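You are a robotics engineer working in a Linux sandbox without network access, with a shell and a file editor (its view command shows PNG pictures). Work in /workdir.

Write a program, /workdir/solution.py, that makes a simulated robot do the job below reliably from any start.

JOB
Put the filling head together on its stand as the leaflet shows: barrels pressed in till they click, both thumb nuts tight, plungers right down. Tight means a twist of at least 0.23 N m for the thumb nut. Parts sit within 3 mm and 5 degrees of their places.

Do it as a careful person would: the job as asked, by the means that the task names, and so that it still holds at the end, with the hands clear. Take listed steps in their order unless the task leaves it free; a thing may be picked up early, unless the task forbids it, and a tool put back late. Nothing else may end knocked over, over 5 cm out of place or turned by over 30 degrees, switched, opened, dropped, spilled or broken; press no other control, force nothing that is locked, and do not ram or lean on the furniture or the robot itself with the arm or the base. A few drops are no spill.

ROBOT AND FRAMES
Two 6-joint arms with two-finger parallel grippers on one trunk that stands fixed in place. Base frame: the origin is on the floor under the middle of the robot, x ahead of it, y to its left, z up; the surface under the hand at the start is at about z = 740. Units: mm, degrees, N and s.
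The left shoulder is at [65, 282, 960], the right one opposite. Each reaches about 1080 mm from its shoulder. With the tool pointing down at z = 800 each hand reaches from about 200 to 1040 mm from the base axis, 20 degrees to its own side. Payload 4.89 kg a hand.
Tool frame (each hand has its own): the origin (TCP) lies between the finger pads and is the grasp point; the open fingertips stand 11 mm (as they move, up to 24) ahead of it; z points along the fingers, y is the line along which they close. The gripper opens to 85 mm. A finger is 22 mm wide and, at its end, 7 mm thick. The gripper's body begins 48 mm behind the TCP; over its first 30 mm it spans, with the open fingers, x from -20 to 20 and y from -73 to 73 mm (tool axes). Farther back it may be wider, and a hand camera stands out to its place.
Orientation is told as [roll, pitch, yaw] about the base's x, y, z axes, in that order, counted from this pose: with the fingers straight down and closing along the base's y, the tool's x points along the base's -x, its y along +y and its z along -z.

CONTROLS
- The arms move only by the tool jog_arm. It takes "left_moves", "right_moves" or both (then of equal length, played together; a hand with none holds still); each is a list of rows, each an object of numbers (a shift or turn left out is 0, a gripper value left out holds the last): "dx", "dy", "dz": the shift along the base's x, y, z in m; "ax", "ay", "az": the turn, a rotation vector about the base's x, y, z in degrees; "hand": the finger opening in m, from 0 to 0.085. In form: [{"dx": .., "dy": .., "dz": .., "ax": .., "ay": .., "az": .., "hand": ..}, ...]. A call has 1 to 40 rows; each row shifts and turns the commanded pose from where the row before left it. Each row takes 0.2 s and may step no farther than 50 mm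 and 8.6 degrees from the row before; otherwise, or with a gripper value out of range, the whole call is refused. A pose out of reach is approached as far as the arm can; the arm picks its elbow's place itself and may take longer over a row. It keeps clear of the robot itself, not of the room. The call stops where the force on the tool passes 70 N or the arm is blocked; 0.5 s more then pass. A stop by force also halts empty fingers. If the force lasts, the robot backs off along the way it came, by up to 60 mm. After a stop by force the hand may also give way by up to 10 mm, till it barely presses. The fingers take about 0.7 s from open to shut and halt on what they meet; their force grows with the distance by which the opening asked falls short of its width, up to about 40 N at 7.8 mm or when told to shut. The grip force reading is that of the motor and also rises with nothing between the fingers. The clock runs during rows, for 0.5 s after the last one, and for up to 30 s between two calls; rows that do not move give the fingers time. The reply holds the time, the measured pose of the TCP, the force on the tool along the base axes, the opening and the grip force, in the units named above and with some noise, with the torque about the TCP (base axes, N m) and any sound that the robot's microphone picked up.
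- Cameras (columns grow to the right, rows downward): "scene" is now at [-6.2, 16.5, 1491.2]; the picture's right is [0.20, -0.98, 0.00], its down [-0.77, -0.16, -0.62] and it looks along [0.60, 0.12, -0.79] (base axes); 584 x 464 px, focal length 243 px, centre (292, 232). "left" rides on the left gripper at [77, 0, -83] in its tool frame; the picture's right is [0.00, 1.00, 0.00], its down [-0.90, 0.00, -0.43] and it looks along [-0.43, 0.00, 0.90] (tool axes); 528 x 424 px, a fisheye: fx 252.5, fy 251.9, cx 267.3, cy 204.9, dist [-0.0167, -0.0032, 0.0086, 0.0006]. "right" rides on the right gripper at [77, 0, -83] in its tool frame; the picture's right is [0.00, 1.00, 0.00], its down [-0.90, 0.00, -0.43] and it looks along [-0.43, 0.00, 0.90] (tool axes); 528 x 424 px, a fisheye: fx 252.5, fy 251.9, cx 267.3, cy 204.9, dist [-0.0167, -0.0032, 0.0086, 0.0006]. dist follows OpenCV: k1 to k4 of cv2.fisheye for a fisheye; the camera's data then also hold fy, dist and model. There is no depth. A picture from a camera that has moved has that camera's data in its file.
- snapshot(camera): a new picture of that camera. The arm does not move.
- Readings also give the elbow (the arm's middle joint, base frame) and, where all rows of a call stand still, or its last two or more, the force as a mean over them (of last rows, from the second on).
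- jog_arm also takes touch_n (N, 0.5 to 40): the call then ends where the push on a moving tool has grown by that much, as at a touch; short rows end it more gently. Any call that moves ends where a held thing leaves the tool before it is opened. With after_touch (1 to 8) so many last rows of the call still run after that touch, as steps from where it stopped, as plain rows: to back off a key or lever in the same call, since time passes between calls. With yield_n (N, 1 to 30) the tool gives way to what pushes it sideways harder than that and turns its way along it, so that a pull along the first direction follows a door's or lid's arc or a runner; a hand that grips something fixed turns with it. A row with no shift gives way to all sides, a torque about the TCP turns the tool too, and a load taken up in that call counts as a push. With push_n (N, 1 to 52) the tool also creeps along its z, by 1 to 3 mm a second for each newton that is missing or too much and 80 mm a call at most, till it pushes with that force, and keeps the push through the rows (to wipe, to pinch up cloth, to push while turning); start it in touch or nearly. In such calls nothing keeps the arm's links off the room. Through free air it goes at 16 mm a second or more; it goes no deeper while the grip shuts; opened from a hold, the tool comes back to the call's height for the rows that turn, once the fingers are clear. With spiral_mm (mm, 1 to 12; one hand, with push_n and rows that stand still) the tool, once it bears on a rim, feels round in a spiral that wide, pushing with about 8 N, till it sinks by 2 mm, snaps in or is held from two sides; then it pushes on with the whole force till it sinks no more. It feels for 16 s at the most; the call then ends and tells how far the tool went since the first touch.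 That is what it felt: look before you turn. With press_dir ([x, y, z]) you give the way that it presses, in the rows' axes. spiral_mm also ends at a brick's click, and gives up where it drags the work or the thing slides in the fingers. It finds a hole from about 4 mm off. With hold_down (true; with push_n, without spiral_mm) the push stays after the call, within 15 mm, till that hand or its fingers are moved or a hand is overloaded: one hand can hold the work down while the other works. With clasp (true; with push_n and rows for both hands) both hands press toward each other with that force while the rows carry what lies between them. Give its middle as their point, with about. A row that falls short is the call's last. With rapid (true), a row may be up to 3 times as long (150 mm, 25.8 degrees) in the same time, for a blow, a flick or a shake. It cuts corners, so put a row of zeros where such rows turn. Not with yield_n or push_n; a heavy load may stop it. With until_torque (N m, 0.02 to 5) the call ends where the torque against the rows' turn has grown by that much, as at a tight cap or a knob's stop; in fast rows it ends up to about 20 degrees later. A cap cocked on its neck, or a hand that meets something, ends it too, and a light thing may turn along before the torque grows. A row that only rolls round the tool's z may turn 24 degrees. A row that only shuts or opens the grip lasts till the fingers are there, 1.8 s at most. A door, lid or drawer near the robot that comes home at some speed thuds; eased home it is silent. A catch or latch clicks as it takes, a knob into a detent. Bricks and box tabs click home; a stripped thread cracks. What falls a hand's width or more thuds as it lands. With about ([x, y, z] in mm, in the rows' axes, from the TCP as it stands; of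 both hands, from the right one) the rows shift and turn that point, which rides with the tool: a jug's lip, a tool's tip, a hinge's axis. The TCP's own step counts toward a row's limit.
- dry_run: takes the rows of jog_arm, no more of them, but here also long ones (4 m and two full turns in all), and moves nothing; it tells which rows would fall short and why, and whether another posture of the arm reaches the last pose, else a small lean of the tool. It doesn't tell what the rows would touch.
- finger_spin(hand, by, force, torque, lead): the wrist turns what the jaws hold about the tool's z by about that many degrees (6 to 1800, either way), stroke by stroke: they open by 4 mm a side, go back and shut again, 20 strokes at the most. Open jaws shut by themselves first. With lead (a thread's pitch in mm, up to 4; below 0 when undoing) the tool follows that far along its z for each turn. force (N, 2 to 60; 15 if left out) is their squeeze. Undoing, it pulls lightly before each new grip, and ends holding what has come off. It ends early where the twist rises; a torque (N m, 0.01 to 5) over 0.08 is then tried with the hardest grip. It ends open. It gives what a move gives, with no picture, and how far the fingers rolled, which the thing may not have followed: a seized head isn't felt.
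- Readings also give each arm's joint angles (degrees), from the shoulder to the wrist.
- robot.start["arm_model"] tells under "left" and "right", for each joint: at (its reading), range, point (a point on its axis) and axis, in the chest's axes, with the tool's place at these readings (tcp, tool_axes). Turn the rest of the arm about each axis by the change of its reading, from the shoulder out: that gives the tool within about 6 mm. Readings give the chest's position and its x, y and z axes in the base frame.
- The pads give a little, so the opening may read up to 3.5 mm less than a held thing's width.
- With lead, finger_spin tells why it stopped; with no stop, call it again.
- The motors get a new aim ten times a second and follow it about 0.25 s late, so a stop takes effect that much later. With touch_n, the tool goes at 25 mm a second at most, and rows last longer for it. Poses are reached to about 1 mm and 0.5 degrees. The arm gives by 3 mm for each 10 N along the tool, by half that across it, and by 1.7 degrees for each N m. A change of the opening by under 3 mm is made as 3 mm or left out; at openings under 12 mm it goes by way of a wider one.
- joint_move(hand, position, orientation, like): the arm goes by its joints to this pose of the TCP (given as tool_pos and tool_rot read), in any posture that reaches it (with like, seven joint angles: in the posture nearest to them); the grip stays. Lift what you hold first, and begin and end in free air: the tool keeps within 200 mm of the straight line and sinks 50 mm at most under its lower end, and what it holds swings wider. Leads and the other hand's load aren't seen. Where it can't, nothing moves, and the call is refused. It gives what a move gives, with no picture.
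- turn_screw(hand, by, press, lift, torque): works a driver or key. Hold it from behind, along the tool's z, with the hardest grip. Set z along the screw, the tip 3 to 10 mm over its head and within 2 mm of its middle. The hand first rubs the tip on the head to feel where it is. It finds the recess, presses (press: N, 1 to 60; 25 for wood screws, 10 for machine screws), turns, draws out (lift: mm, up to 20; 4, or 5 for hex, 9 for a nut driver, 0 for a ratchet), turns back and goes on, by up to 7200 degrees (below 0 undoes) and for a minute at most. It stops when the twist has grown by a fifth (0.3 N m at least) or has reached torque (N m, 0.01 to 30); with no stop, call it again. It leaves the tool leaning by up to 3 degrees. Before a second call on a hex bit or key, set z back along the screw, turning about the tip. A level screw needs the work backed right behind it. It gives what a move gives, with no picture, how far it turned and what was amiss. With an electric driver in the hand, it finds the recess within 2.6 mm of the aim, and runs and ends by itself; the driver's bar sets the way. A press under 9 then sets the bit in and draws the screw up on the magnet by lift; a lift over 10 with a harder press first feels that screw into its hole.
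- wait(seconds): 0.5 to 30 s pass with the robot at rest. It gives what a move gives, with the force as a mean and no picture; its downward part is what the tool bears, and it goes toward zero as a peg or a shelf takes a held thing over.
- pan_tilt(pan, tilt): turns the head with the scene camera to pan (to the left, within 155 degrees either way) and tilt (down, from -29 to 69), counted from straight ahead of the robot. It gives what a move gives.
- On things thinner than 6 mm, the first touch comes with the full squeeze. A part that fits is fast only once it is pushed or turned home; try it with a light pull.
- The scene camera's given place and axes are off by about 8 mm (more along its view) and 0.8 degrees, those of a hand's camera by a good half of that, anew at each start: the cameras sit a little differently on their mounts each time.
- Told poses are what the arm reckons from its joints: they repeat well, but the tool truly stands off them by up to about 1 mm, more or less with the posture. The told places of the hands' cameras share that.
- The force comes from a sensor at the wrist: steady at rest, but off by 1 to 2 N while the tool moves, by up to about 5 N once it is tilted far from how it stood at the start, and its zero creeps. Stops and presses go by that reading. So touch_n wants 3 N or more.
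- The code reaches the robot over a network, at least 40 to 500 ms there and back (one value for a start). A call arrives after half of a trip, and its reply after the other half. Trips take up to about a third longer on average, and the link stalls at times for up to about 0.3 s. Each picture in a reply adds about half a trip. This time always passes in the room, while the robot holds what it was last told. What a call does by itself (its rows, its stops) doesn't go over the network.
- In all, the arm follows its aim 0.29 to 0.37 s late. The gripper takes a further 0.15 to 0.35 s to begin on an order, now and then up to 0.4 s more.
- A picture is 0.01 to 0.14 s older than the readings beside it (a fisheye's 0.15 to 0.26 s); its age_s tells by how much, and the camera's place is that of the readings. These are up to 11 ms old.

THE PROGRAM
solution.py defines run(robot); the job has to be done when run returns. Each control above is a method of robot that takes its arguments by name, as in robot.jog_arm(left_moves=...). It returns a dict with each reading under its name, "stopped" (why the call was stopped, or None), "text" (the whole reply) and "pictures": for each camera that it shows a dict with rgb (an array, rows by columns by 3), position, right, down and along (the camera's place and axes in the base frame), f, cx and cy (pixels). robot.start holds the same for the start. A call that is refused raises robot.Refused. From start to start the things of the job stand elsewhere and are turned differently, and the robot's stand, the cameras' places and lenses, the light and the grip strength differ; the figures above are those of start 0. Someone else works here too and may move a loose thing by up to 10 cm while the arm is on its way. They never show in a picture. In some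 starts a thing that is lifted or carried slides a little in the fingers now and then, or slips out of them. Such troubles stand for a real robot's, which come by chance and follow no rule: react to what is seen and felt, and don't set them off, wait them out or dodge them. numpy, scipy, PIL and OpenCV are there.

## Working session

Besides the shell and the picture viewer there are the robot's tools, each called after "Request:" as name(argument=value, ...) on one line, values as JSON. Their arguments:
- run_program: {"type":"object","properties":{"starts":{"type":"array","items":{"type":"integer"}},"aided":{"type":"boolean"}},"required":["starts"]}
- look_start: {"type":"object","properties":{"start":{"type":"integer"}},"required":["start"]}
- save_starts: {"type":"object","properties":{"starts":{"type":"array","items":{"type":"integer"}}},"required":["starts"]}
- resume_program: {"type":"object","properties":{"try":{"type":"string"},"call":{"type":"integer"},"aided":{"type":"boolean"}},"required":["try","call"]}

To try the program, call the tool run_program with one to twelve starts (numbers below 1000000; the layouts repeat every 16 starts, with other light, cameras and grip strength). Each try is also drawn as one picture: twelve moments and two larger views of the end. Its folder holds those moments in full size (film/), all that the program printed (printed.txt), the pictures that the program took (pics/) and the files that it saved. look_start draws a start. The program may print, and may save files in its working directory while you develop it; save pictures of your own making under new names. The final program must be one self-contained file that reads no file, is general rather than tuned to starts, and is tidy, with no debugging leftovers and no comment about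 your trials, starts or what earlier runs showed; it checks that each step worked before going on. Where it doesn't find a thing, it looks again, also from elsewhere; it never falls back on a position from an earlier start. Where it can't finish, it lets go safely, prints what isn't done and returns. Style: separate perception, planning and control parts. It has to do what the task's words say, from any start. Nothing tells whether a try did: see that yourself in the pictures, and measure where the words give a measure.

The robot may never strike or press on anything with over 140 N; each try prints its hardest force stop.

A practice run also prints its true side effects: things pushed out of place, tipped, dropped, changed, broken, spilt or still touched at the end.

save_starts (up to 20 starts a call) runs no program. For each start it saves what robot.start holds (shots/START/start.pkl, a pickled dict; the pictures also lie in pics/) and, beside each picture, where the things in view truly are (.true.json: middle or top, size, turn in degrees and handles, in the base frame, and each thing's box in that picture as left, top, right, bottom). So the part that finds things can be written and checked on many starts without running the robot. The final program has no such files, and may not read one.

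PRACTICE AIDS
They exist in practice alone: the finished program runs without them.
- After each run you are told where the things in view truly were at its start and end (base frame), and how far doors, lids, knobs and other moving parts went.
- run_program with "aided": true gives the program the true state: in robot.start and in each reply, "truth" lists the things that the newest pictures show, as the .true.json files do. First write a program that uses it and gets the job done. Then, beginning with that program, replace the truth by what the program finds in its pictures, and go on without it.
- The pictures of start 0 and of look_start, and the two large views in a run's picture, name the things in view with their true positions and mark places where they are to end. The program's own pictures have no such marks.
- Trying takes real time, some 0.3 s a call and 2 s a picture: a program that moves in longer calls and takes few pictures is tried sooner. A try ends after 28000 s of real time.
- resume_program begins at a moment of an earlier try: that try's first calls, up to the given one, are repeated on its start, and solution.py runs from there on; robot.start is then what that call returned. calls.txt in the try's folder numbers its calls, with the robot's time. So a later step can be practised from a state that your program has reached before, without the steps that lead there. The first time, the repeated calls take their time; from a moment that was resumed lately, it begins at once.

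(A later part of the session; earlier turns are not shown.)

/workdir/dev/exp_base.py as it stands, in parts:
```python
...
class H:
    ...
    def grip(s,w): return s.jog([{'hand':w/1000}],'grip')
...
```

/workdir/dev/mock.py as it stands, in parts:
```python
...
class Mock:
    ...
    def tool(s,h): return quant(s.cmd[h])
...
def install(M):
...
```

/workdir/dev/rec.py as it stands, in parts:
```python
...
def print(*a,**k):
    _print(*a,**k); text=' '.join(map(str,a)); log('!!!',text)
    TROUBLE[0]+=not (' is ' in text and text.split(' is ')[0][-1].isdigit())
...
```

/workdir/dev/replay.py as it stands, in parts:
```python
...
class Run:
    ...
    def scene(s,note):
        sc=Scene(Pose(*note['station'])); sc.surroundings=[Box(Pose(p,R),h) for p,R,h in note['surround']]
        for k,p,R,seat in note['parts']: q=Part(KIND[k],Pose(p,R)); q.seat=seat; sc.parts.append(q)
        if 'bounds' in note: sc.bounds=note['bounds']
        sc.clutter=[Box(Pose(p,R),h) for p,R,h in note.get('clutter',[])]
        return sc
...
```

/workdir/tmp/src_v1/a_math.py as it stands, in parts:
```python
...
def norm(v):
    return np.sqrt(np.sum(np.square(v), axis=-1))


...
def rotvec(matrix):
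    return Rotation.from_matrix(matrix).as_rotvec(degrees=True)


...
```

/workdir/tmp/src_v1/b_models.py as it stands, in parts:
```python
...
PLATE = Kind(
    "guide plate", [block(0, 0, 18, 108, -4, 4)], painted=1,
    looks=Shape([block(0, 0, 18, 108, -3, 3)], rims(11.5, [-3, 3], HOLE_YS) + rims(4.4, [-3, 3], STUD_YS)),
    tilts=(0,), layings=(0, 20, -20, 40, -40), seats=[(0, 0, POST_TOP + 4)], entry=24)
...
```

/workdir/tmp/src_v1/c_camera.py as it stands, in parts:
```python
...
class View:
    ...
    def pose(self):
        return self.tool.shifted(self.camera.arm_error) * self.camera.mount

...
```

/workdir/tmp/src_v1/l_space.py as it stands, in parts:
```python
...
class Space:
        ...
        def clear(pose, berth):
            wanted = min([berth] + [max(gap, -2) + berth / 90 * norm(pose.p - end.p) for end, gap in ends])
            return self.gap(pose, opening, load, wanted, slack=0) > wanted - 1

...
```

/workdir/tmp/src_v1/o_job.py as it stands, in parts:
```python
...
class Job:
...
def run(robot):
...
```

View /workdir/tmp/plate_sym.png

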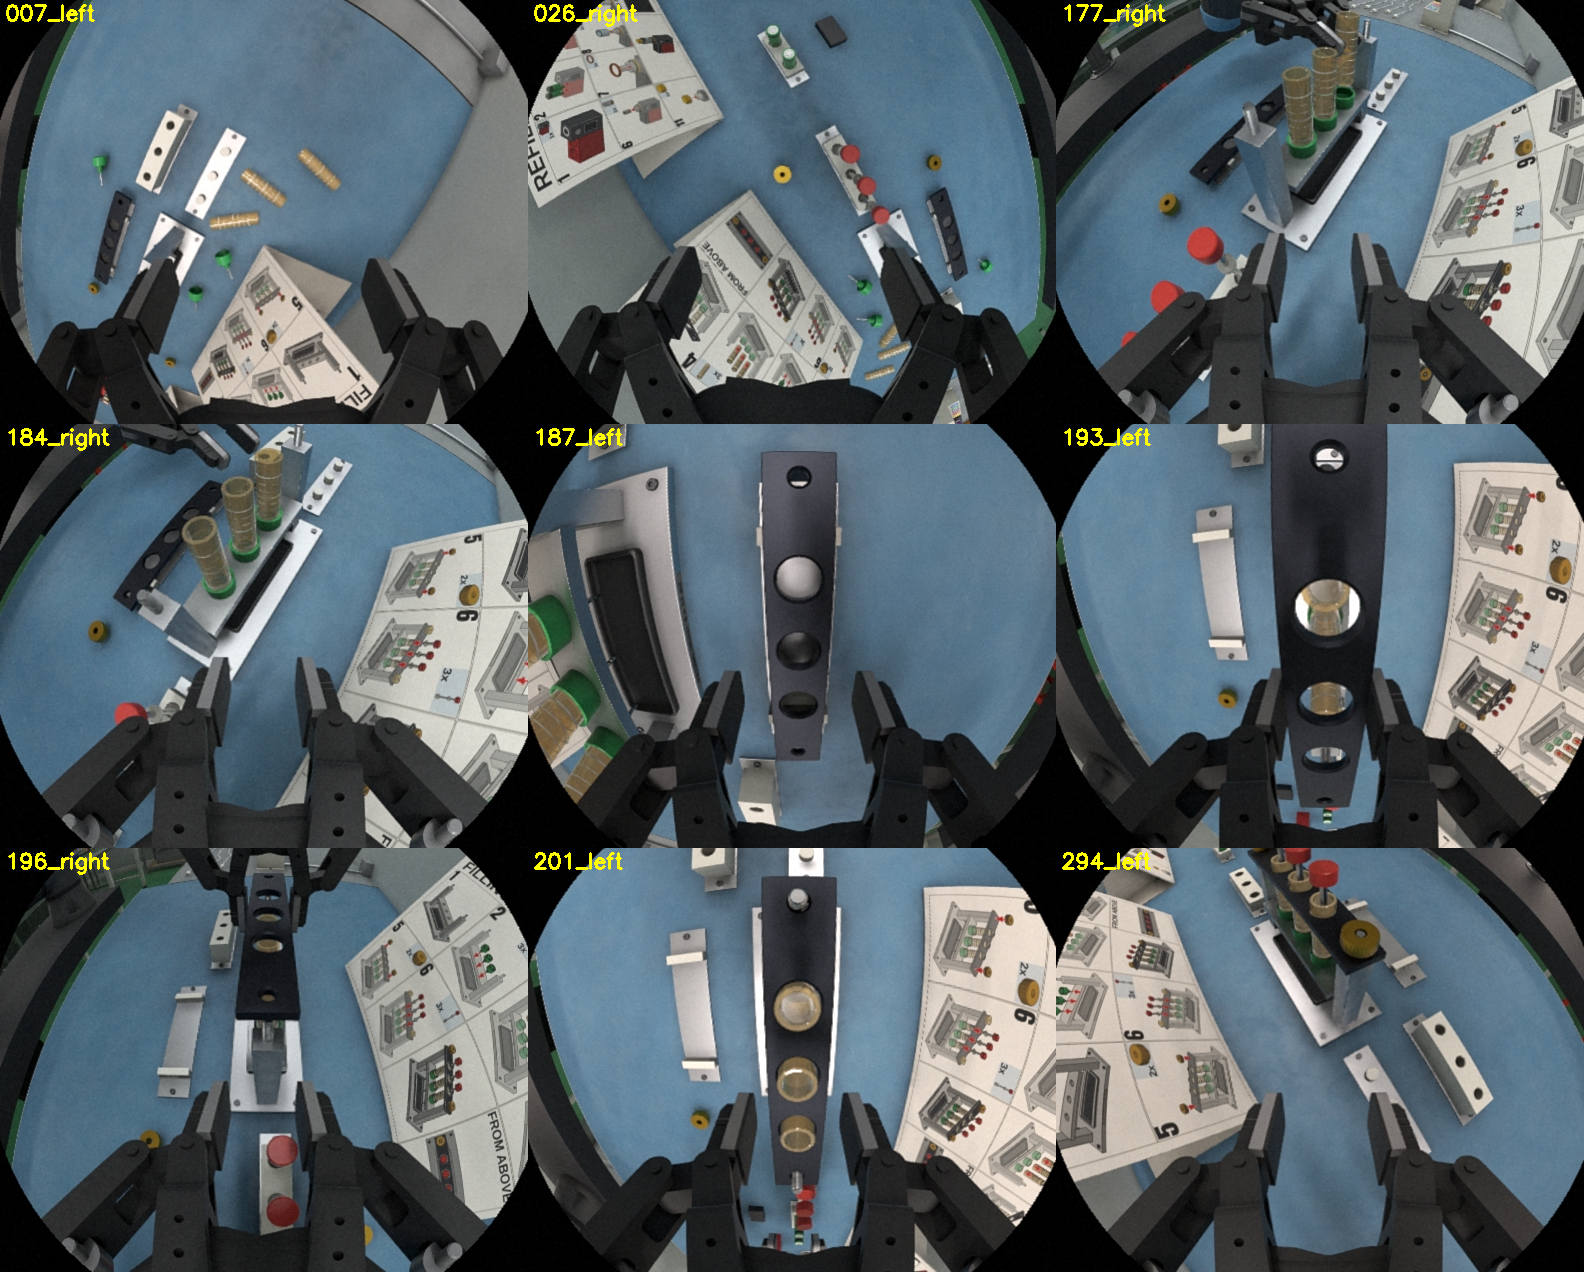

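View /workdir/tmp/leaf.png

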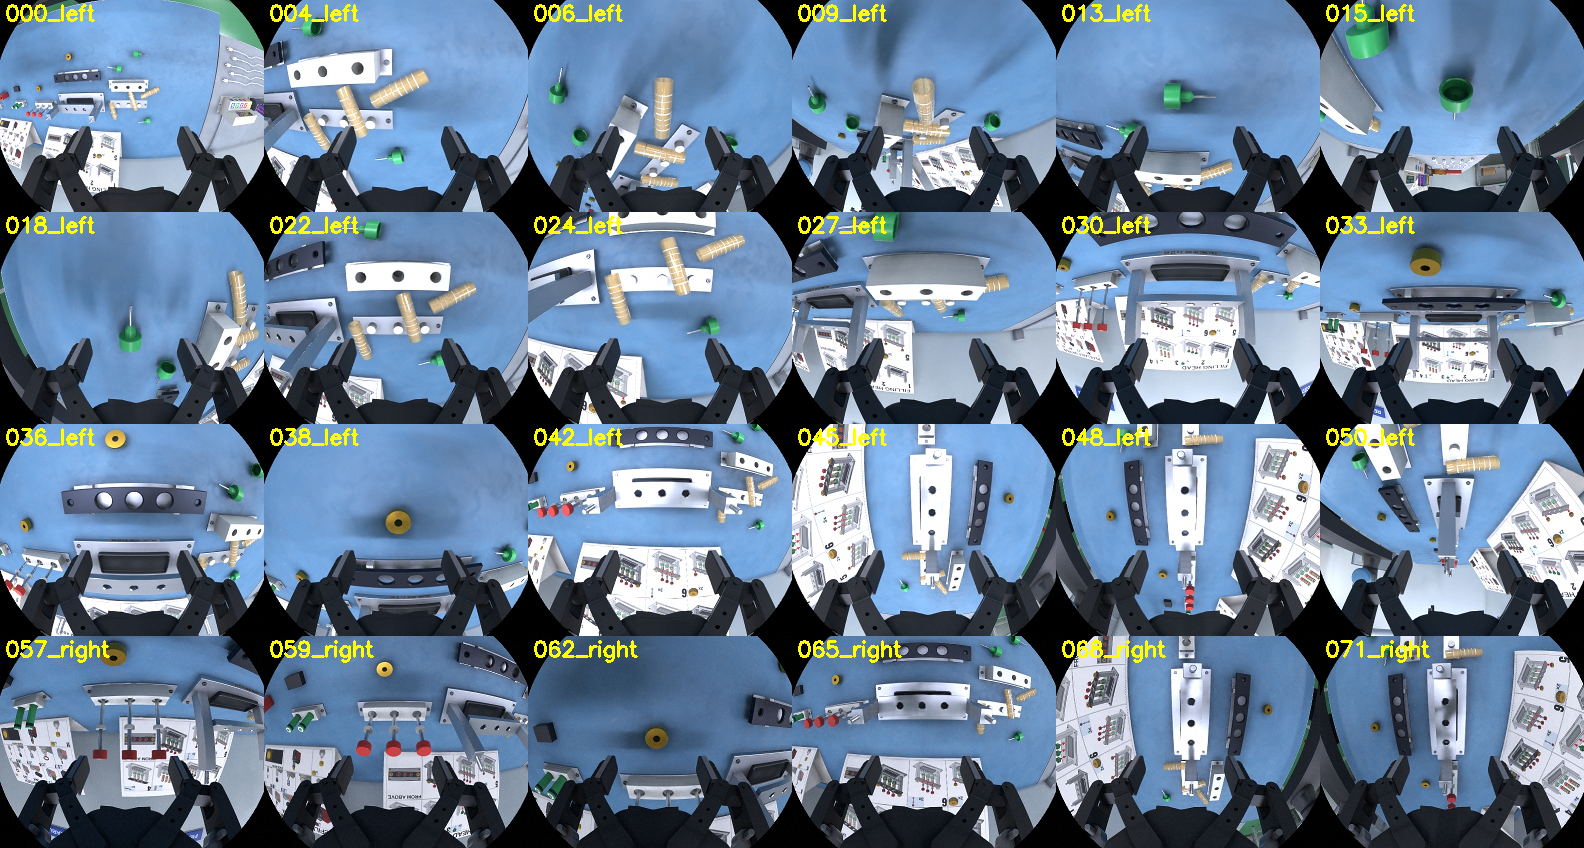

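```bash
cd /workdir; grep -n "best_placement\|near_to\|\.fitting(" solution.py; sed -n 2095,2565p solution.py
```

```text
1758:def best_placement(space, kind, held, seat, near_to=None):
1762:        cost = norm(rotvec(tool.R @ near_to.R.T)) / 10 if near_to else twist(space.arm, tool)
1834:                        placements[key] = best_placement(space, pick.part.kind, pick.grip.tool.inverse(), seat)
1848:        direct = self.fitting(parts, seat, {})
1902:                        after = self.fitting([part], seat, placements)
2326:            best = best_placement(space, kind, hand.held, seat, hand.pose if looked else None)
SURVEY = [(-150, 230, 300, 0, -15), (90, 260, 320, -60, -10), (50, 70, 310, 10, -8), (-30, 10, 215, -80, -10),
          (-30, -40, 215, 80, -10), (-150, 40, 170, 0, 25), (-50, 215, 180, 0, -10)]
OUTSKIRTS = [(-260, 60, 260, 0, -20), (-230, 400, 280, 30, -15), (60, 430, 300, 0, -10), (200, 330, 330, -70, 0)]

HOVER, CHAMFERS, CENTRING_FORCE = 16.0, 17.0, 12.0
TAPS = np.array([[2, 0, 0], [1, 2, 0], [-1, 2, 0], [-2, 0, 0], [-1, -2, 0], [1, -2, 0]])
CLICK_FORCES, SEATING_FORCES = (22.0, 35.0), {PLATE: 8.0, PLUNGER: 14.0}
NUT_PITCH, NUT_THREAD, NUT_TORQUE = 1.25, 5.0, 0.4


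def centred(kind, held, grip):
    """A part's pose in the tool, once the closing jaws have centred and squared it."""
    planned = grip.tool.inverse()
    sense = np.sign(held.axis @ planned.axis)
    pitch = angle_about(planned.axis, sense * held.axis, Y) if abs(planned.axis[1]) < 0.5 else 0
    axes = turn(pitch * Y) @ planned.R
    anchor = np.clip(grip.tool.to_world(15 * Z)[2], -kind.reach, kind.reach) * Z
    seen = held.to_world(sense * anchor)
    return Pose([seen[0], planned.to_world(anchor)[1], seen[2]] - axes @ anchor, axes)


class Job:
    def __init__(self, robot):
        readings = dict(robot.start)
        self.hands = left, right = [Hand(robot, side, readings) for side in ("left", "right")]
        self.first_views = [left.view(right, robot.start["pictures"]["left"]),
                            right.view(left, robot.start["pictures"]["right"])]
        self.scene = self.planner = None
        self.plate_fell = False

    # Getting about

    def way(self, hand, goal, parked=False):
        space = self.planner.space(hand, [hand.part], clearance=6, parked=parked)
        return space.route(hand.pose, goal, hand.opening, hand.load)

    def park(self, hand):
        """Takes the hand out of the other's way; False if it is hemmed in."""
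        legs = None if hand.parked else self.way(hand, hand.park)
        if legs:
            hand.follow(legs)
        return hand.parked

    def travel(self, hand, goal, opening=None, onward=()):
        """Takes the hand by a clear way to the goal and gives it this opening.

        The other arm makes way if it has to, also for the poses that are to follow.
        """
        legs, other = self.way(hand, goal, parked=True), self.planner.other(hand)
        if not legs and opening is not None:
            hand.let_go(opening)
            legs = self.way(hand, goal, parked=True)
        if legs and self.planner.crowded(hand, [pose for leg in legs for pose in leg[::-2]] + list(onward)):
            if not self.park(other):
                legs = self.way(hand, goal)
        if not legs:
            raise Mishap(f"the {hand.side} arm has no clear way")
        hand.follow(legs, opening)

    def withdraw(self, hand):
        """Backs the hand out of a tight place, by touch."""
        for _ in range(3):
            space = self.planner.space(hand, [hand.part], clearance=-10)
            if space.gap(hand.pose, hand.opening, hand.load, slack=0) > 6 and hand.pose.p[2] > self.scene.table + 55:
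                break
            home = unit(hand.park.p - hand.pose.p)
            ways = [Z] if hand.part else [Z, -hand.pose.axis, unit(Z - hand.pose.axis), home]
            ways = [way for way in ways if hand.arm.posture(hand.pose.shifted(40 * way), slack=0.5)] or [home]
            way = max(ways, key=lambda way: sum(max(-9, space.gap(hand.pose.shifted(step * way), hand.opening, slack=0))
                                                for step in (8, 16, 28, 40)))
            hand.shift(40 * way, touch=15)

    # Looking

    def look(self, hand):
        return hand.view(self.planner.other(hand))

    def tour(self, frame, stops):
        """Views from those of the given poses that are free, taken by each hand in turn."""
        views = []
        for hand in sorted(self.hands, key=lambda hand: hand.parked):
            self.park(self.planner.other(hand))
            for x, y, z, yaw, lean in stops:
                legs = self.way(hand, frame * Pose([x, hand.sign * y, z], hand_axes(hand.sign * yaw, lean)))
                if legs:
                    hand.follow(legs)
                    views.append(self.look(hand))
        return views

    def look_round(self, hands, marks, views, count, without=(), shunned=()):
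        """The given views and so many more of the marks, each from a new side, by the hand that does it best."""
        views = list(views)
        for _ in range(count):
            eyes = [view.pose.p for view in views]
            plans = {hand: self.planner.viewpoint(hand, marks, eyes, without, shunned) for hand in hands}
            hand = min(filter(plans.get, hands), key=lambda hand: plans[hand][0], default=None)
            if hand:
                _, legs = plans[hand]
                if legs:
                    hand.follow(legs)
                views.append(self.look(hand))
        return views

    def look_at_stand(self, hand, part, pose, count, shunned=()):
        """Views of a part at the stand: this hand's own from where it is, and so many of the other's."""
        marks = pose.to_world(part.kind.skin[::len(part.kind.skin) // 40])
        views = self.look_round([self.planner.other(hand)], marks, [self.look(hand)], count, [part], shunned)
        return [align_to_stand(view, self.scene, [part]) for view in views]

    def survey(self):
        """Finds the station, calibrates the cameras on it and enters all that stands on the table."""
        views = self.first_views
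        for _ in range(3):
            station, score = find_station_roughly(views)
            self.scene = Scene(station)
            self.planner = Planner(self.scene, self.hands)
            if score > 0.5:
                self.scene.surroundings = [block(260, 0, 180, 700, 0, LEAFLET_HEIGHT).moved(station)]
                views = self.tour(station, SURVEY)
                station, quality = calibrate(views, station)
                if quality > 0.5:
                    break
            views = views + self.tour(Pose(TABLE_HEIGHT * Z), LOOKOUTS)
        else:
            raise Mishap("the stand wasn't found")
        self.scene = self.planner.scene = Scene(station)
        find_surroundings(self.scene, views + self.first_views)
        self.take_stock(views + self.first_views)

    def missing(self, kind):
        return len(kind.seats) - sum(part.kind is kind for part in self.scene.parts)

    def enter(self, kind, views, around=None):
        """Enters those parts of the kind that the scene lacks and the views show."""
        if views and self.missing(kind):
            self.scene.parts += find_parts(kind, self.scene, views, self.missing(kind), around)

    def take_stock(self, views):
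        """Enters all loose things anew."""
        self.scene.parts = [part for part in self.scene.parts if part.seat is not None]
        for kind in (PLATE, PLUNGER, NOZZLE, BARREL, NUT):
            self.enter(kind, views)
        find_clutter(self.scene, views)

    def find_again(self, part):
        """Looks for a part round where it was last, and then all over the table."""
        self.scene.parts.remove(part)
        kind, place = part.kind, part.pose.to_world(part.kind.blob)
        marks = np.r_[place[:2], self.scene.table + 12] + grid((-40, 0, 40), (-40, 0, 40), [0])
        if self.seat_of(part) is not None:
            marks = np.vstack([marks, part.pose.to_world(kind.painted[0].skin(15))])
        views = self.look_round(self.hands, marks, [], 3)
        missing = self.missing(kind)
        self.enter(kind, views, place)
        if self.missing(kind) == missing:
            self.enter(kind, views + self.tour(self.scene.station, SURVEY))

    # Picking up and laying down

    def grasp(self, pick):
        """Looks at the part once more and grips it; False if it isn't where the pick was planned."""
        hand, part, kind = pick.hand, pick.part, pick.part.kind
        self.planner.failed.append(pick.tool)
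        self.travel(hand, pick.tool.shifted(pick.approach), pick.opening, [pick.tool, pick.tool.shifted(45 * Z)])
        fit = fit_again(part, self.look(hand), self.scene)
        if not fit.plausible:
            print(f"The {kind.name} isn't where it was; looking for it.")
            self.find_again(part)
            return False
        tool = fit.pose * part.pose.inverse() * pick.tool
        if kind.round and abs(part.pose.axis[2]) > 0.9:
            tool = pick.tool.shifted(fit.pose.to_world(kind.blob) - part.pose.to_world(kind.blob))
        part.pose = fit.pose
        if self.planner.space(hand, [part], clearance=0).gap(tool, pick.opening, None, 1, slack=0) < -0.3:
            return False
        far, close = tool.shifted(0.8 * pick.approach), tool.shifted(8 * unit(pick.approach))
        if hand.feel((far, 4), (close, 5), (tool, 1.6)) < 2:
            hand.shut()
            if abs(hand.opening - pick.grip.width + 0.3) < 1.3 or hand.opening > 5 and not pick.grip.fits:
                hand.hold(part, centred(kind, hand.pose.inverse() * part.pose, pick.grip))
                return True
            hand.let_go(pick.opening)
        print(f"The fingers didn't get a good hold of the {kind.name}; looking again.")
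        hand.feel((tool.shifted(pick.approach), 5), touch=15)
        self.find_again(part)
        return False

    def lift(self, pick):
        hand = pick.hand
        if hand.feel(*[(hand.pose.shifted(shift), 5) for shift in np.cumsum(pick.lift, axis=0)], touch=10) > 5:
            raise Mishap(f"the {pick.part.kind.name} is caught")

    def release(self, hand, retreat):
        hand.let_go(hand.opening + RELEASE)
        hand.shift(retreat, touch=10)

    def lay_down(self, hand, seat=None):
        """Lays the held part on the open table."""
        placement = self.planner.laying_out(hand, seat)
        if not placement:
            raise Mishap(f"there is no room to lay the {hand.part.kind.name} down")
        tool = placement.tool
        self.travel(hand, tool.shifted(35 * Z), onward=[tool, tool.shifted(placement.retreat)])
        hand.feel((tool.shifted(12 * Z), 4), (tool.shifted(-4 * Z), 1.2), touch=4)
        self.release(hand, placement.retreat)

    def lay_out(self, hand, seat=None):
        part = hand.part
        self.lay_down(hand, seat)
        self.find_again(part)

    def push(self, plan):
        """Pushes a part out of a tight place with the shut fingertips."""
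        hand, tool = plan.hand, plan.tool
        self.travel(hand, tool.shifted(40 * Z), 0, [tool, tool.shifted(plan.shift)])
        if hand.feel((tool.shifted(8 * Z), 4), (tool, 1.6)) < 3:
            hand.shift(plan.shift, 3, touch=10)
            hand.shift(-2 * unit(plan.shift))
        hand.shift(45 * Z, touch=15)
        self.find_again(plan.part)

    # Fitting

    def line_up(self, hand, seat):
        """Brings the held part upright just over its seat, as both cameras show it to sit in the fingers.

        Returns the placement, or None where the part can't be fitted from this grip.
        """
        part, kind, looked = hand.part, hand.part.kind, False
        for _ in range(4):
            space = self.planner.space(hand, [part], parked=True)
            best = best_placement(space, kind, hand.held, seat, hand.pose if looked else None)
            if not best:
                break
            tool, short, retreat = best[1]
            hover, onward = tool.shifted((kind.entry + HOVER - short) * Z), [tool, tool.shifted(retreat)]
            askew = norm(rotvec(hover.R @ hand.pose.R.T))
            if looked and norm(hover.p - hand.pose.p) < 10 and askew < 3:
                if askew > 0.6:
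                    hand.feel((hover, 3))
                return best[1]
            self.travel(hand, hover, onward=onward)
            shunned = [solid.grown(30) for pose in [hover] + onward for solid in arm_hull(hand.arm, pose)]
            fit = fit_held(part, hand.pose, self.look_at_stand(hand, part, part.pose, 1, shunned), self.scene)
            if not fit.sound:
                break
            hand.held, part.pose, looked = hand.pose.inverse() * fit.pose, fit.pose, True
        return None

    def lower(self, hand, seat, short, aside=0 * Z):
        """Lowers the held part by touch, first its tip and then its middle on the seat's axis (or so far aside).

        Close to the seat it pushes more firmly, for the chamfers to centre it. True if it gets to so far short of it.
        """
        part, kind, start = hand.part, hand.part.kind, hand.pose
        middle, clicks = part.pose.p, hand.clicks
        tip = middle - kind.reach * np.sign(part.pose.axis[2]) * part.pose.axis

        def over(point, height):
            return start.shifted(np.r_[(seat.p + aside - point)[:2], seat.p[2] + max(height, short) - middle[2]])

        def there():
            return part.pose.p[2] - seat.p[2] < short + 2.5 or hand.clicks > clicks

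        if not there():
            top = min(kind.entry + 6, middle[2] - seat.p[2] + 5)
            hand.feel((over(tip, top), 4), (over(tip, top - 12), 1.5), (over(middle, short), 2.2))
        if not there() and part.pose.p[2] - seat.p[2] < CHAMFERS:
            hand.shift((seat.p[2] + short - 1 - part.pose.p[2]) * Z, 1.2, CENTRING_FORCE)
        return there() or kind is NOZZLE and part.pose.p[2] - seat.p[2] < NOZZLE_GUIDED

    def insert(self, hand, seat):
        """Gets the held part into its seat as far as it goes without force; returns the placement, or None."""
        kind = hand.part.kind
        for taps in ([], TAPS):
            placement = self.line_up(hand, seat)
            if not placement:
                break
            short = NUT_THREAD if kind is NUT else placement.short
            if self.lower(hand, seat, short) or any(self.lower(hand, seat, short, aside) for aside in taps):
                return placement
            print(f"The {kind.name} met a rim; lifting it again.")
            hand.shift((seat.p[2] + kind.entry + HOVER - hand.part.pose.p[2]) * Z, 4, touch=15)
        return None

    def make_fast(self, hand, clicks):
        """Does what the lowered part still needs; returns in words how it is fast now, or None."""
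        kind = hand.part.kind
        if kind is NUT:
            tight = any(hand.screw(1800, NUT_PITCH, NUT_TORQUE) for _ in range(4))
            return f"tightened to {NUT_TORQUE} N m" if tight else None
        if kind is BARREL:
            for force in CLICK_FORCES:
                firm = hand.clicks > clicks or hand.press(force)
            if hand.clicks > clicks:
                return "pressed in till it clicked"
            return f"pressed with {CLICK_FORCES[-1]:.0f} N" if firm else None
        if kind is NOZZLE:
            return "set into the shelf"
        return "pressed down to its stop" if hand.press(SEATING_FORCES[kind]) else None

    def seat_of(self, part):
        """The open seat in which a part already stands, if aslant or not yet home; or None."""
        kind = part.kind
        for index in self.scene.open_seats(kind):
            x, y, z = self.scene.seat(kind, index).to_local(kind.righted(part.pose))
            if np.hypot(x, y) < 12 and -4 < z < kind.entry + 3 and abs(part.pose.axis[2]) > 0.8:
                return index
        return None

    def straighten(self, hand, seat):
        """Swings a gripped part that stands in its seat upright; True if it gets there."""
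        kind, pose = hand.part.kind, hand.part.pose
        upright = Pose(np.r_[seat.p[:2], kind.righted(pose)[2]], swing(np.sign(pose.axis[2]) * pose.axis, Z) @ pose.R)
        return hand.feel((upright * hand.held.inverse(), 1.5), touch=15) < 3

    def fit(self, pick, index):
        """Fits the part that has just been gripped to that seat, and makes sure that it sits there."""
        hand, part, clicks = pick.hand, pick.part, pick.hand.clicks
        seat = self.scene.seat(part.kind, index)
        if (self.seat_of(part) == index and self.straighten(hand, seat)
                and self.lower(hand, seat, NUT_THREAD if part.kind is NUT else 2)):
            retreat = pick.approach
        else:
            self.lift(pick)
            placement = self.insert(hand, seat)
            if not placement:
                self.lay_out(hand, seat)
                return self.inspect_under(part.kind, index)
            retreat = placement.retreat
        fast = self.make_fast(hand, clicks)
        self.release(hand, retreat)
        return self.check(hand, part, index, fast)

    def check(self, hand, part, index, fast):
        """Looks whether the part sits in its seat, and enters it there if it does and is fast."""
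        kind, seat = part.kind, self.scene.seat(part.kind, index)
        for count in (1, 3):
            views = self.look_at_stand(hand, part, seat, count)
            fit = fit_seated(Evidence(kind, views, self.scene, [part]), seat, kind.entry)
            if fast and fit.sound and norm(fit.pose.p - seat.p) < 2.5 and angle(fit.pose.axis, Z) < 5:
                print(f"{kind.name.capitalize()} {index + 1} is {fast}.")
                part.pose, part.seat = seat, index
                return
        print(f"The {kind.name} isn't home yet.")
        self.unseat(part, fit)

    def unseat(self, part, fit):
        part.seat = None
        if fit.plausible:
            part.pose = fit.pose
        else:
            self.find_again(part)

    def inspect_under(self, kind, index):
        """Looks whether what a barrel or the plate has to go onto has been knocked out of true."""
        under = [part for part in self.scene.parts if part.seat is not None
                 and (kind, part.kind) in ((PLATE, BARREL), (BARREL, NOZZLE)) and (kind is PLATE or part.seat == index)]
        if under:
            marks = np.vstack([part.kind.body.moved(part.pose).skin(15) for part in under])
            views = self.look_round(self.hands, marks, [], 3, under)
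            views = [align_to_stand(view, self.scene, under) for view in views]
            for part in under:
                fit = fit_seated(Evidence(part.kind, views, self.scene, [part]), part.pose, 0)
                if not fit.plausible or angle(fit.pose.axis, Z) > 4:
                    print(f"{part.kind.name.capitalize()} {part.seat + 1} no longer sits right.")
                    self.unseat(part, fit)

    # The course of the job

    def advance(self, kind):
        """One move toward filling the next seat of this kind.

        A plate that fell may have knocked the barrels, so they are inspected once it lies clear of them.
        """
        parts = self.scene.loose(kind)
        begun = [part for part in parts if self.seat_of(part) is not None][:1]
        index = self.seat_of(begun[0]) if begun else self.scene.open_seats(kind)[0]
        seat = self.scene.seat(kind, index)
        wary = kind is PLATE and self.plate_fell and not begun
        if wary and norm((parts[0].pose.p - seat.p)[:2]) > 150:
            self.plate_fell = False
            return self.inspect_under(kind, index)
        plan = self.planner.next_pick(begun or parts, seat)
        if not plan:
            print(f"No {kind.name} can be gripped as it lies.")
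            way = self.planner.push(parts)
            if way:
                self.push(way[1])
            else:
                self.find_again(parts[0])
        elif self.grasp(plan[0]):
            pick, direct = plan
            if direct and not wary:
                self.fit(pick, index)
            else:
                self.lift(pick)
                self.lay_out(pick.hand, seat if pick.part.kind is kind else None)

    def recover(self, mishap):
        """Frees the hands after a mishap, and finds what they lost."""
        for hand in sorted(self.hands, key=lambda hand: hand.part is None):
            part = hand.part
            if part and isinstance(mishap, Dropped):
                self.plate_fell |= part.kind is PLATE
                hand.let_go(hand.width + RELEASE)
            self.withdraw(hand)
            if hand.part:
                self.lay_down(hand)
            if part:
                self.find_again(part)

    def fill(self, kind):
        """Fills the next seat of this kind, taking stock of the table whenever it gets nowhere; False if it fails."""
        wanted, mishap, stocktakings = len(self.scene.open_seats(kind)), None, 0
        self.planner.failed = []
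        for attempt in range(1, 15):
            try:
                if mishap:
                    self.recover(mishap)
                mishap = None
                while (not self.scene.loose(kind) or self.missing(kind) and not stocktakings
                       or attempt > 5 * (stocktakings + 1)):
                    if stocktakings == 2:
                        print(f"No {kind.name} is to be found.")
                        return False
                    stocktakings += 1
                    self.take_stock(self.tour(self.scene.station, SURVEY + OUTSKIRTS))
                self.advance(kind)
            except Mishap as new:
                print(f"Mishap: {new}.")
                mishap = new
            if len(self.scene.open_seats(kind)) < wanted:
                return True
        return False

    def assemble(self):
        """Fills the seats in their order, going back to those whose parts have come out of true."""
        self.survey()
        for _ in range(2 * sum(len(kind.seats) for kind in KINDS)):
            kind = next((kind for kind in KINDS if self.scene.open_seats(kind)), None)
            if not kind or not self.fill(kind):
                return

    def set_down_here(self, hand):
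        hand.shift((self.scene.table - hand.pose.p[2]) * Z, 3, touch=4)
        self.release(hand, 45 * Z)

    def finish(self):
        """Lets go, clears the hands and prints what isn't done."""
        for hand in sorted(self.hands, key=lambda hand: hand.part is None) if self.planner else []:
            for step in (self.withdraw, self.lay_down, self.set_down_here, self.park):
                try:
                    if hand.part or step in (self.withdraw, self.park):
                        step(hand)
                except Mishap as mishap:
                    print(f"Mishap: {mishap}.")
                    hand.part = None if isinstance(mishap, Dropped) else hand.part
        scene = self.scene or Scene(Pose())
        undone = [f"{kind.name} {index + 1}" for kind in KINDS for index in scene.empty_seats(kind)]
        print("Not done: " + ", ".join(undone) + "." if undone else "The filling head is put together.")


def run(robot):
    job = Job(robot)
    try:
        job.assemble()
    except Mishap as mishap:
        print(f"Mishap: {mishap}.")
    finally:
        job.finish()
```

```bash
cd /workdir; cat dev/mock.py | head -220; cat dev/par.sh dev/ed.py; nproc
```

```text
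"""kinematic mock: python3 dev/mock.py MODE layouts...   MODE: plain | trouble[seed] ; env V=1 verbose"""
from lib import *
import traceback,io,contextlib
VERB=os.environ.get('V')
class Refused(Exception): pass
def quant(p): return Pose(np.round(p.p),turn(np.round(rotvec(p.R@TOOL_DOWN.T)*2)/2)@TOOL_DOWN)
class Mock:
    Refused=Refused
    def __init__(s,i,seed):
        s.start=pickle.load(open(f'/workdir/shots/{i}/start.pkl','rb')); s.sc=scene_of(i); s.rng=np.random.default_rng(seed or 0); s.trouble=seed is not None
        s.cmd={h:tool_of(s.start,h) for h in('left','right')}; s.w={h:85. for h in s.cmd}; s.held={h:None for h in s.cmd}
        s.arm={h:ArmModel(s.start['arm_model'][h],s.start['chest position']) for h in s.cmd}
        s.t=0; s.n=0; s.snaps=0; s.bad=[]; s.ev=[]; s.cpu=time.process_time(); s.spun={}
    def tool(s,h): return quant(s.cmd[h])
    def reply(s,stopped=None,text=''):
        r=dict(stopped=stopped,text=text,clock=s.t)
        for h in s.cmd:
            t=s.tool(h); r[h+'_tool_pos']=t.p; r[h+'_tool_rot']=Rotation.from_matrix(t.R@TOOL_DOWN.T).as_euler('xyz',degrees=True); r[h+'_width']=s.w[h]
        return r
    def tick(s,dt):
        s.n+=1; s.t+=dt+min(30,time.process_time()-s.cpu)
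    def snapshot(s,camera):
        s.tick(.5); s.snaps+=1; s.cpu=time.process_time(); return dict(pictures={camera:{'x':1}})
    def seatz(s,part):
        for k,q in enumerate(part.kind.seats):
            l=s.sc.seat(part.kind,k).to_local(part.pose.p)
            if np.hypot(*l[:2])<2.2 and abs(part.pose.axis[2])>.995 and l[2]<part.kind.entry+3 and l[2]>-8: return k,l[2]
    def rest(s,part,near_):
        k=part.kind
        for _ in range(300):
            tilt=s.rng.choice(k.tilts if k.round else [0,0,32,-25,90]); R=turn(s.rng.uniform(0,360)*Z)@turn(tilt*Y)
            p=near_+s.rng.normal(0,50,3); p[2]=s.sc.table+k.height(R); pose=Pose(p,R)
            if intrusion(k,pose,s.sc.obstacles([part]),0)<-.3 and s.sc.station.to_local(p)[0]>s.sc.bounds[0,0]+20 and s.sc.station.to_local(p)[0]<110: part.pose=pose; return
    def jog_arm(s,left_moves=None,right_moves=None,touch_n=None):
        h='left' if left_moves else 'right'; rows=left_moves or right_moves; o='right' if left_moves else 'left'
        assert 1<=len(rows)<=40; s.tick(.9); stopped=None; text=''
        for r in rows:
            d=np.array([r.get(k,0) for k in('dx','dy','dz')])*1000; a=np.array([r.get(k,0) for k in('ax','ay','az')])
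            assert norm(d)<=50 and norm(a)<=8.6 and 0<=r.get('hand',0)<=.085,r
        hold=s.held[h]
        if s.trouble and not hold and not touch_n and len(rows)>8 and s.rng.random()<.04:
            loose=[p for p in s.sc.parts if p.seat is None and p.pose.p[2]<s.sc.table+20 and p.kind.round and not any(x and x[0] is p for x in s.held.values())]
            if loose: p=min(loose,key=lambda p:KINDS.index(p.kind)+s.rng.random()); s.rest(p,p.pose.p); s.ev.append('move '+p.kind.name[:4])
        if touch_n==10 and s.w[h]==0 and not hold:
            p=min(s.sc.parts,key=lambda p:norm(p.pose.to_world(p.kind.skin)-s.tool(h).to_world([0,0,24])).min()); d=np.sum([[r.get(k,0) for k in('dx','dy')]+[0] for r in rows],axis=0)*1000
            p.pose=p.pose.shifted(d-3*unit(d)); s.cmd[h]=s.cmd[h].shifted(d); s.ev.append('push'); return s.reply()
        others=placed(finger_solids(round(s.w[o]))+PALM_SOLIDS+MOUNTED_SOLIDS,s.tool(o))+limb_solids(s.arm[o],s.tool(o))
        for r in rows:
            d=np.array([r.get(k,0) for k in('dx','dy','dz')])*1000; a=np.array([r.get(k,0) for k in('ax','ay','az')]); s.t+=.2; hold=s.held[h]
            if 'hand' in r:
                s.t+=1; w=r['hand']*1000; t=s.tool(h)
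                if w<s.w[h]:
                    s.w[h]=w
                    for p in s.sc.parts:
                        q=t.to_local(p.pose.to_world(np.vstack([x.skin(1.5) for x in p.kind.solids]))); tip=fingertip(p.kind.width)
                        q=q[(np.abs(q[:,0])<11)&(q[:,2]<tip+1)&(q[:,2]>tip-37)&(np.abs(q[:,1])<44)]
                        if len(q) and q[:,1].min()<0<q[:,1].max() and np.ptp(q[:,1])>w:
                            s.w[h]=np.ptp(q[:,1]); p.pose=p.pose.shifted(-t.R[:,1]*(q[:,1].max()+q[:,1].min())/2); s.held[h]=(p,t.inverse()*p.pose); p.seat=None
                else:
                    s.w[h]=w
                    if hold: s.held[h]=None; s.settle(hold[0])
                continue
            if not norm(d) and not norm(a): continue
            old=s.cmd[h]; s.cmd[h]=Pose(old.p+d,turn(a)@old.R); t=s.tool(h)
            if s.arm[h].posture(t,0) is None: s.bad.append(f'#{s.n} unreachable')
            sp=Space(s.arm[h],s.sc.solids([hold and hold[0]])+others,s.sc.table-3)
            g=sp.body_gap(hand_cloud(round(s.w[h])),t,3); hit=g<-2.2 or (t.to_world(hand_cloud(round(s.w[h])).points)[...,2].min()<s.sc.table-1)
            if not touch_n and sp.gap(t,s.w[h],None,3,slack=0)<-3: hit=True
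            if hold:
                p=hold[0]; was=p.pose; p.pose=t*hold[1]; z=s.seatz(p)
                if z:
                    if z[1]<(4.5 if p.kind is NUT else -.5): hit=True; text='heard: snap' if p.kind is BARREL else ''
                elif d[2]<0 or not touch_n: hit|=intrusion(p.kind,p.pose,near(s.sc.solids([p])+others,p.pose.p,130),s.sc.table)>(.5 if touch_n else 1.5)
                if s.trouble and not touch_n and s.rng.random()<.012:
                    if s.rng.random()<.5: s.held[h]=(p,t.inverse()*p.pose.shifted(-3*(Z-t.R[:,1]*t.R[2,1]))); s.ev.append('slide '+p.kind.name[:4])
                    else: s.held[h]=None; s.w[h]=0; s.rest(p,p.pose.p); s.ev.append(f'drop {p.kind.name[:4]}{angle(p.pose.axis,Z):.0f}'); stopped='the held thing left the tool'; break
            if hit:
                if touch_n:
                    s.cmd[h]=old; stopped='touch'
                    if hold: p.pose=was
                    else: s.bad.append(f'#{s.n} touch {g:.1f}')
                    break
                q=min(s.sc.parts,key=lambda p:1e9 if hold and p is hold[0] else Space(s.arm[h],p.solids,0).body_gap(hand_cloud(round(s.w[h])),t,50)); s.bad.append(f'#{s.n} HIT {g:.1f} {q.kind.name[:4]}{angle(q.pose.axis,Z):.0f}'+'S'*(q.seat is not None))
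        if VERB=='2': print(f'  #{s.n} t{s.t:.0f} {h[0]} {len(rows)} {touch_n}',s.sc.station.to_local(s.tool(h).p).round(),s.w[h],stopped)
        s.cpu=time.process_time(); return s.reply(stopped,text)
    def settle(s,p):
        z=s.seatz(p)
        if z and z[1]<14: p.pose=s.sc.seat(p.kind,z[0]); p.seat=z[0]; return
        k=p.kind; a=angle(p.pose.axis,Z); drop=p.pose.p[2]-k.height(p.pose.R)-s.sc.table
        if drop>6: s.bad.append(f'#{s.n} released {drop:.0f} high')
        tilt=min(k.tilts+((180,) if k.reversible else ()),key=lambda t:abs(t-a)) if k is not NOZZLE else 89.5
        R=swing(p.pose.axis,turn(bearing(p.pose.axis)*Z)@turn(tilt*Y)@Z)@p.pose.R; p.pose=Pose([*p.pose.p[:2],s.sc.table+k.height(R)],R)
    def finger_spin(s,hand,by,lead,torque):
        s.tick(125); p=s.held[hand][0]; s.held[hand]=None; s.cmd[hand]=s.cmd[hand].shifted(-5*Z); s.w[hand]=41; s.settle(p); s.cpu=time.process_time()
        return s.reply('rose to the torque asked for')
class FakeView:
    def __init__(s,camera,pic,tool,*a): s.pose=tool*camera.mount
def install(M):
    sol.View=FakeView; sol.Evidence=lambda k,*a:k; sol.align_to_stand=lambda v,*a:v
    sol.find_station_roughly=lambda v:(M.sc.station.shifted([4,-3,0]),1.); sol.calibrate=lambda v,r:(M.sc.station,.9)
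    def surround(sc,v): sc.bounds=M.sc.bounds; sc.surroundings=M.sc.surroundings
    def clutter(sc,v): sc.clutter=M.sc.clutter
    sol.find_surroundings=surround; sol.find_clutter=clutter
    noisy=lambda pose,k=.25:pose.shifted(M.rng.normal(0,k,3)*[1,1,.3])
    sol.find_parts=lambda k,sc,v,n,around=None:[Part(k,noisy(p.pose)) for p in M.sc.parts if p.kind is k and all(norm(q.pose.p-p.pose.p)>4 for q in sc.parts if q.kind is k)][:n]
    def nearest(k,pose,far):
        p=min([p for p in M.sc.parts if p.kind is k],key=lambda p:norm(p.pose.p-pose.p)); R=p.pose.R
        if k.round: R=swing(pose.axis,p.pose.axis*(np.sign(p.pose.axis@pose.axis) if k.reversible else 1))@pose.R
        else: R=min([R@turn(a) for a in(0*X,180*X,180*Y,180*Z)],key=lambda R:norm(rotvec(R@pose.R.T)))
        ok=norm(p.pose.p-pose.p)<far and norm(rotvec(R@pose.R.T))<20
        return Fit(noisy(Pose(p.pose.p,R)),.8*ok,.6*ok)
    sol.fit_again=lambda p,v,sc:nearest(p.kind,p.pose,8); sol.fit_held=lambda p,t,v,sc:(M.two.append(len(v)),nearest(p.kind,p.pose,14))[1]; sol.fit_seated=lambda k,pose,rise:nearest(k,pose,k.entry)
    M.two=[]
_np=Planner.next_pick
def np_(s,parts,seat):
    t=time.process_time(); r=_np(s,parts,seat); t=time.process_time()-t; SLOW.append(t)
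    if VERB: print(r and f"=== {r[0].part.kind.name} {r[0].hand.side} direct={r[1]} at{s.scene.station.to_local(r[0].part.pose.p).round()} tilt{angle(r[0].part.pose.axis,Z):.0f} slant{angle(r[0].grip.tool.axis,-Z):.0f} w{r[0].grip.width:.0f} cost{r[0].grip.cost:.1f} open{r[0].opening:.0f} lean{angle(r[0].tool.axis,-Z):.0f} {t:.1f}s")
    LAY.append(bool(r and not r[1])); return r
Planner.next_pick=np_
def upset(M,i):
    M.trouble=False
    for p in M.sc.parts:
        if p.kind in(NUT,PLATE) or M.rng.random()<.35:
            tl=p.kind.tilts; p.kind.tilts=tl[1:] or tl; M.rest(p,M.sc.station.to_world([-60,M.rng.normal(0,120),0])); p.kind.tilts=tl; M.ev.append(f'{p.kind.name[:4]}{angle(p.pose.axis,Z):.0f}')
SLOW=[]; LAY=[]
if __name__=='__main__':
    mode=sys.argv[1]
    for i in map(int,sys.argv[2:]):
        M=Mock(i,None if mode=='plain' else int(mode.lstrip('troubleups') or 0)*16+i); install(M); mode.startswith('upset') and upset(M,i); SLOW=[]; LAY=[]; out=io.StringIO(); t=time.time()
        with contextlib.redirect_stdout(sys.stdout if VERB else out):
            try: run(M)
            except Exception: print(traceback.format_exc()[-900:])
        ok=all(p.seat is not None for p in M.sc.parts); L=[l for l in out.getvalue().splitlines() if not(' is ' in l and l[0].isupper() and l.split(' is ')[0][-1].isdigit()) and 'put together' not in l and 'slipped' not in l and "where it was" not in l]
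        print(f"{i}: {'ok' if ok else 'FAIL'} t{M.t:.0f} calls{M.n} snaps{M.snaps} lay{sum(LAY)} single{M.two.count(1)}/{len(M.two)} slowest{max(SLOW,default=0):.0f} real{time.time()-t:.0f}",M.ev or '',M.bad[:6] or '',' | '.join(f'{L.count(l)}x {l}' for l in dict.fromkeys(L))[:900],flush=True)
#!/bin/bash
# par.sh script [args]: runs it on layouts 0-7 and 8-15 in parallel
export OMP_NUM_THREADS=1; cd /workdir
python3 "$@" 0 1 2 3 4 5 6 7 > tmp/o1.txt 2>&1 & sleep 2; python3 "$@" 8 9 10 11 12 13 14 15 > tmp/o2.txt 2>&1; wait; cat tmp/o1.txt tmp/o2.txt
def sub(f,a,b,n=1):
    f=f if '/' in f else __import__('glob').glob(f'/workdir/src/{f}_*.py')[0]
    s=open(f).read(); assert a in s,(f,a); open(f,'w').write(s.replace(a,b,n))
def between(f,a,b,new):
    f=f if '/' in f else __import__('glob').glob(f'/workdir/src/{f}_*.py')[0]
    s=open(f).read(); i=s.index(a); j=s.index(b,i+1) if b else len(s); open(f,'w').write(s[:i]+new+s[j:])
2
```

```bash
cd /workdir; cat dev/lib.py | head -30; cat dev/build.py; cat > dev/t_flip.py <<'EOF'
"""mock runs that report how far the plate is swung between its pick and its seat"""
import mock
from mock import *
_fit=Job.fit
SW=[]
def fit(s,pick,index):
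    if pick.part.kind is not PLATE: return _fit(s,pick,index)
    _rel=s.release
    def rel(hand,retreat):
        l=s.scene.station
        SW.append(f"{hand.side} swing{norm(rotvec(hand.pose.R@pick.tool.R.T)):.0f} cam{(l.R.T@hand.pose.R[:,0])[1]:+.0f} aside{pick.grip.tool.p[1]:.0f}"); return _rel(hand,retreat)
    s.release=rel
    try: return _fit(s,pick,index)
    finally: del s.release
Job.fit=fit
for i in map(int,sys.argv[1:]):
    M=Mock(i,None); install(M); SW.clear(); out=io.StringIO()
    with contextlib.redirect_stdout(out): run(M)
    print(i,all(p.seat is not None for p in M.sc.parts),SW,M.bad[:3],flush=True)
EOF
time dev/par.sh dev/t_flip.py
```

```text
import sys,pickle,glob,json,time,os
sys.path.insert(0,'/workdir/dev')
import build
open(f'/workdir/tmp/sol{os.getpid()}.tmp','w').write(build.source()); os.replace(f'/workdir/tmp/sol{os.getpid()}.tmp','/workdir/tmp/sol.py')
sys.path.insert(0,'/workdir/tmp')
from sol import *
import sol
np.set_printoptions(precision=2,suppress=True,linewidth=170)
def tool_of(rep,h): return Pose(rep[h+'_tool_pos'],Rotation.from_euler('xyz',rep[h+'_tool_rot'],degrees=True).as_matrix()@TOOL_DOWN)
def truths(i):
    T=[]
    for f in glob.glob(f'/workdir/shots/{i%16}/pics/*.true.json'):
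        for t in json.load(open(f))['things']:
            if not any(t['name']==u['name'] and t['centre']==u['centre'] for u in T): T.append(t)
    return T
def true_station(i):
    t=[t for t in truths(i) if t['name']=='guide plate'][0]
    return Pose([t['centre'][0]+120,t['centre'][1],740])
def survey(i,ks=range(7),with_start=True):
    d=pickle.load(open(glob.glob(f'/workdir/runs/0[01][09]_start{i}/survey.pkl')[0],'rb')); s=d['start']
    cams={h:Camera(s['pictures'][h],tool_of(s,h)) for h in('left','right')}
    V0=[View(cams[h],s['pictures'][h],tool_of(s,h),85) for h in cams]
    V=[View(cams[x['h']],x['pic'],tool_of(x['rep'],x['h']),85) for x in d['shots'] if x['k'] in ks]
    T=truths(i)
    for x in d['shots']:
        for t in x['truth']:
            if not any(t['name']==u['name'] and norm(np.subtract(t['centre'],u['centre']))<3 for u in T): T.append(t)
    return s,cams,V0,V,T
def calibrated(i,ks=range(7)):
    s,cams,V0,V,T=survey(i,ks); st,m=pickle.load(open(f'/workdir/tmp/cal{i}_7.pkl','rb'))
import glob,sys
def source(extra=(),upto='z'):
    return ''.join(open(f).read() for f in sorted(glob.glob('/workdir/src/*.py')) if f.split('/')[-1][0]<=upto)+''.join(open(f).read() for f in extra)
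if __name__=='__main__':
    up='z'; a=sys.argv[1:]
    if a and len(a[0])==1: up=a.pop(0)
    open('/workdir/solution.py','w').write(source(a,up).rstrip()+'\n')
0 True ['left swing180 cam+1 aside0'] []
1 True ['left swing180 cam+1 aside0'] []
2 True ['left swing180 cam+1 aside0'] []
3 True ['left swing180 cam+1 aside0'] []
4 True ['right swing180 cam-1 aside0'] []
5 True ['right swing180 cam-1 aside0'] []
6 True ['left swing180 cam+1 aside0'] []
7 True ['right swing180 cam-1 aside0'] []
8 True ['right swing1 cam-1 aside0'] []
9 True ['right swing1 cam-1 aside0'] []
10 True ['left swing180 cam+1 aside0'] []
11 True ['right swing1 cam-1 aside0'] []
12 True ['left swing180 cam+1 aside0'] []
13 True ['right swing180 cam-1 aside0'] []
14 True ['right swing180 cam-1 aside0'] []
15 True ['left swing1 cam+1 aside0'] []
real	7m34.395s
user	14m41.172s
sys	0m0.685s
```

```bash
cd /workdir; sed -n 152,170p runs/020_start1023/calls.txt | cut -c1-260; cat runs/020_start1023/pics/187_left.json | head -c 700; echo; cat runs/020_start1023/pics/193_left.json | head -c 700
```

```text
152 472.6 s jog_arm
153 472.7 s snapshot
154 477.3 s jog_arm
155 479.2 s jog_arm
156 482.4 s jog_arm
157 487.5 s jog_arm
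158 494.5 s jog_arm
159 494.6 s snapshot
160 499.8 s jog_arm
161 499.9 s snapshot
162 506.4 s jog_arm
163 508.0 s jog_arm
164 509.8 s jog_arm
165 512.9 s jog_arm
166 513.0 s snapshot
167 513.4 s snapshot
168 518.5 s jog_arm
169 518.6 s snapshot
170 523.2 s jog_arm
{"position": [504.1, -62.2, 901.4], "right": [-1.0, 0.0005, -0.0008], "down": [0.0002, 0.9033, 0.4291], "along": [0.0009, 0.4291, -0.9033], "f": 252.5, "cx": 267.3, "cy": 204.9, "fy": 251.9, "dist": [-0.0167, -0.0032, 0.0086, 0.0006], "model": "fisheye", "age_s": 0.204}
{"position": [623.7, 92.4, 1020.5], "right": [1.0, -0.0014, 0.0003], "down": [-0.0014, -0.9042, 0.4271], "along": [-0.0003, -0.4271, -0.9042], "f": 252.5, "cx": 267.3, "cy": 204.9, "fy": 251.9, "dist": [-0.0167, -0.0032, 0.0086, 0.0006], "model": "fisheye", "age_s": 0.197}
```

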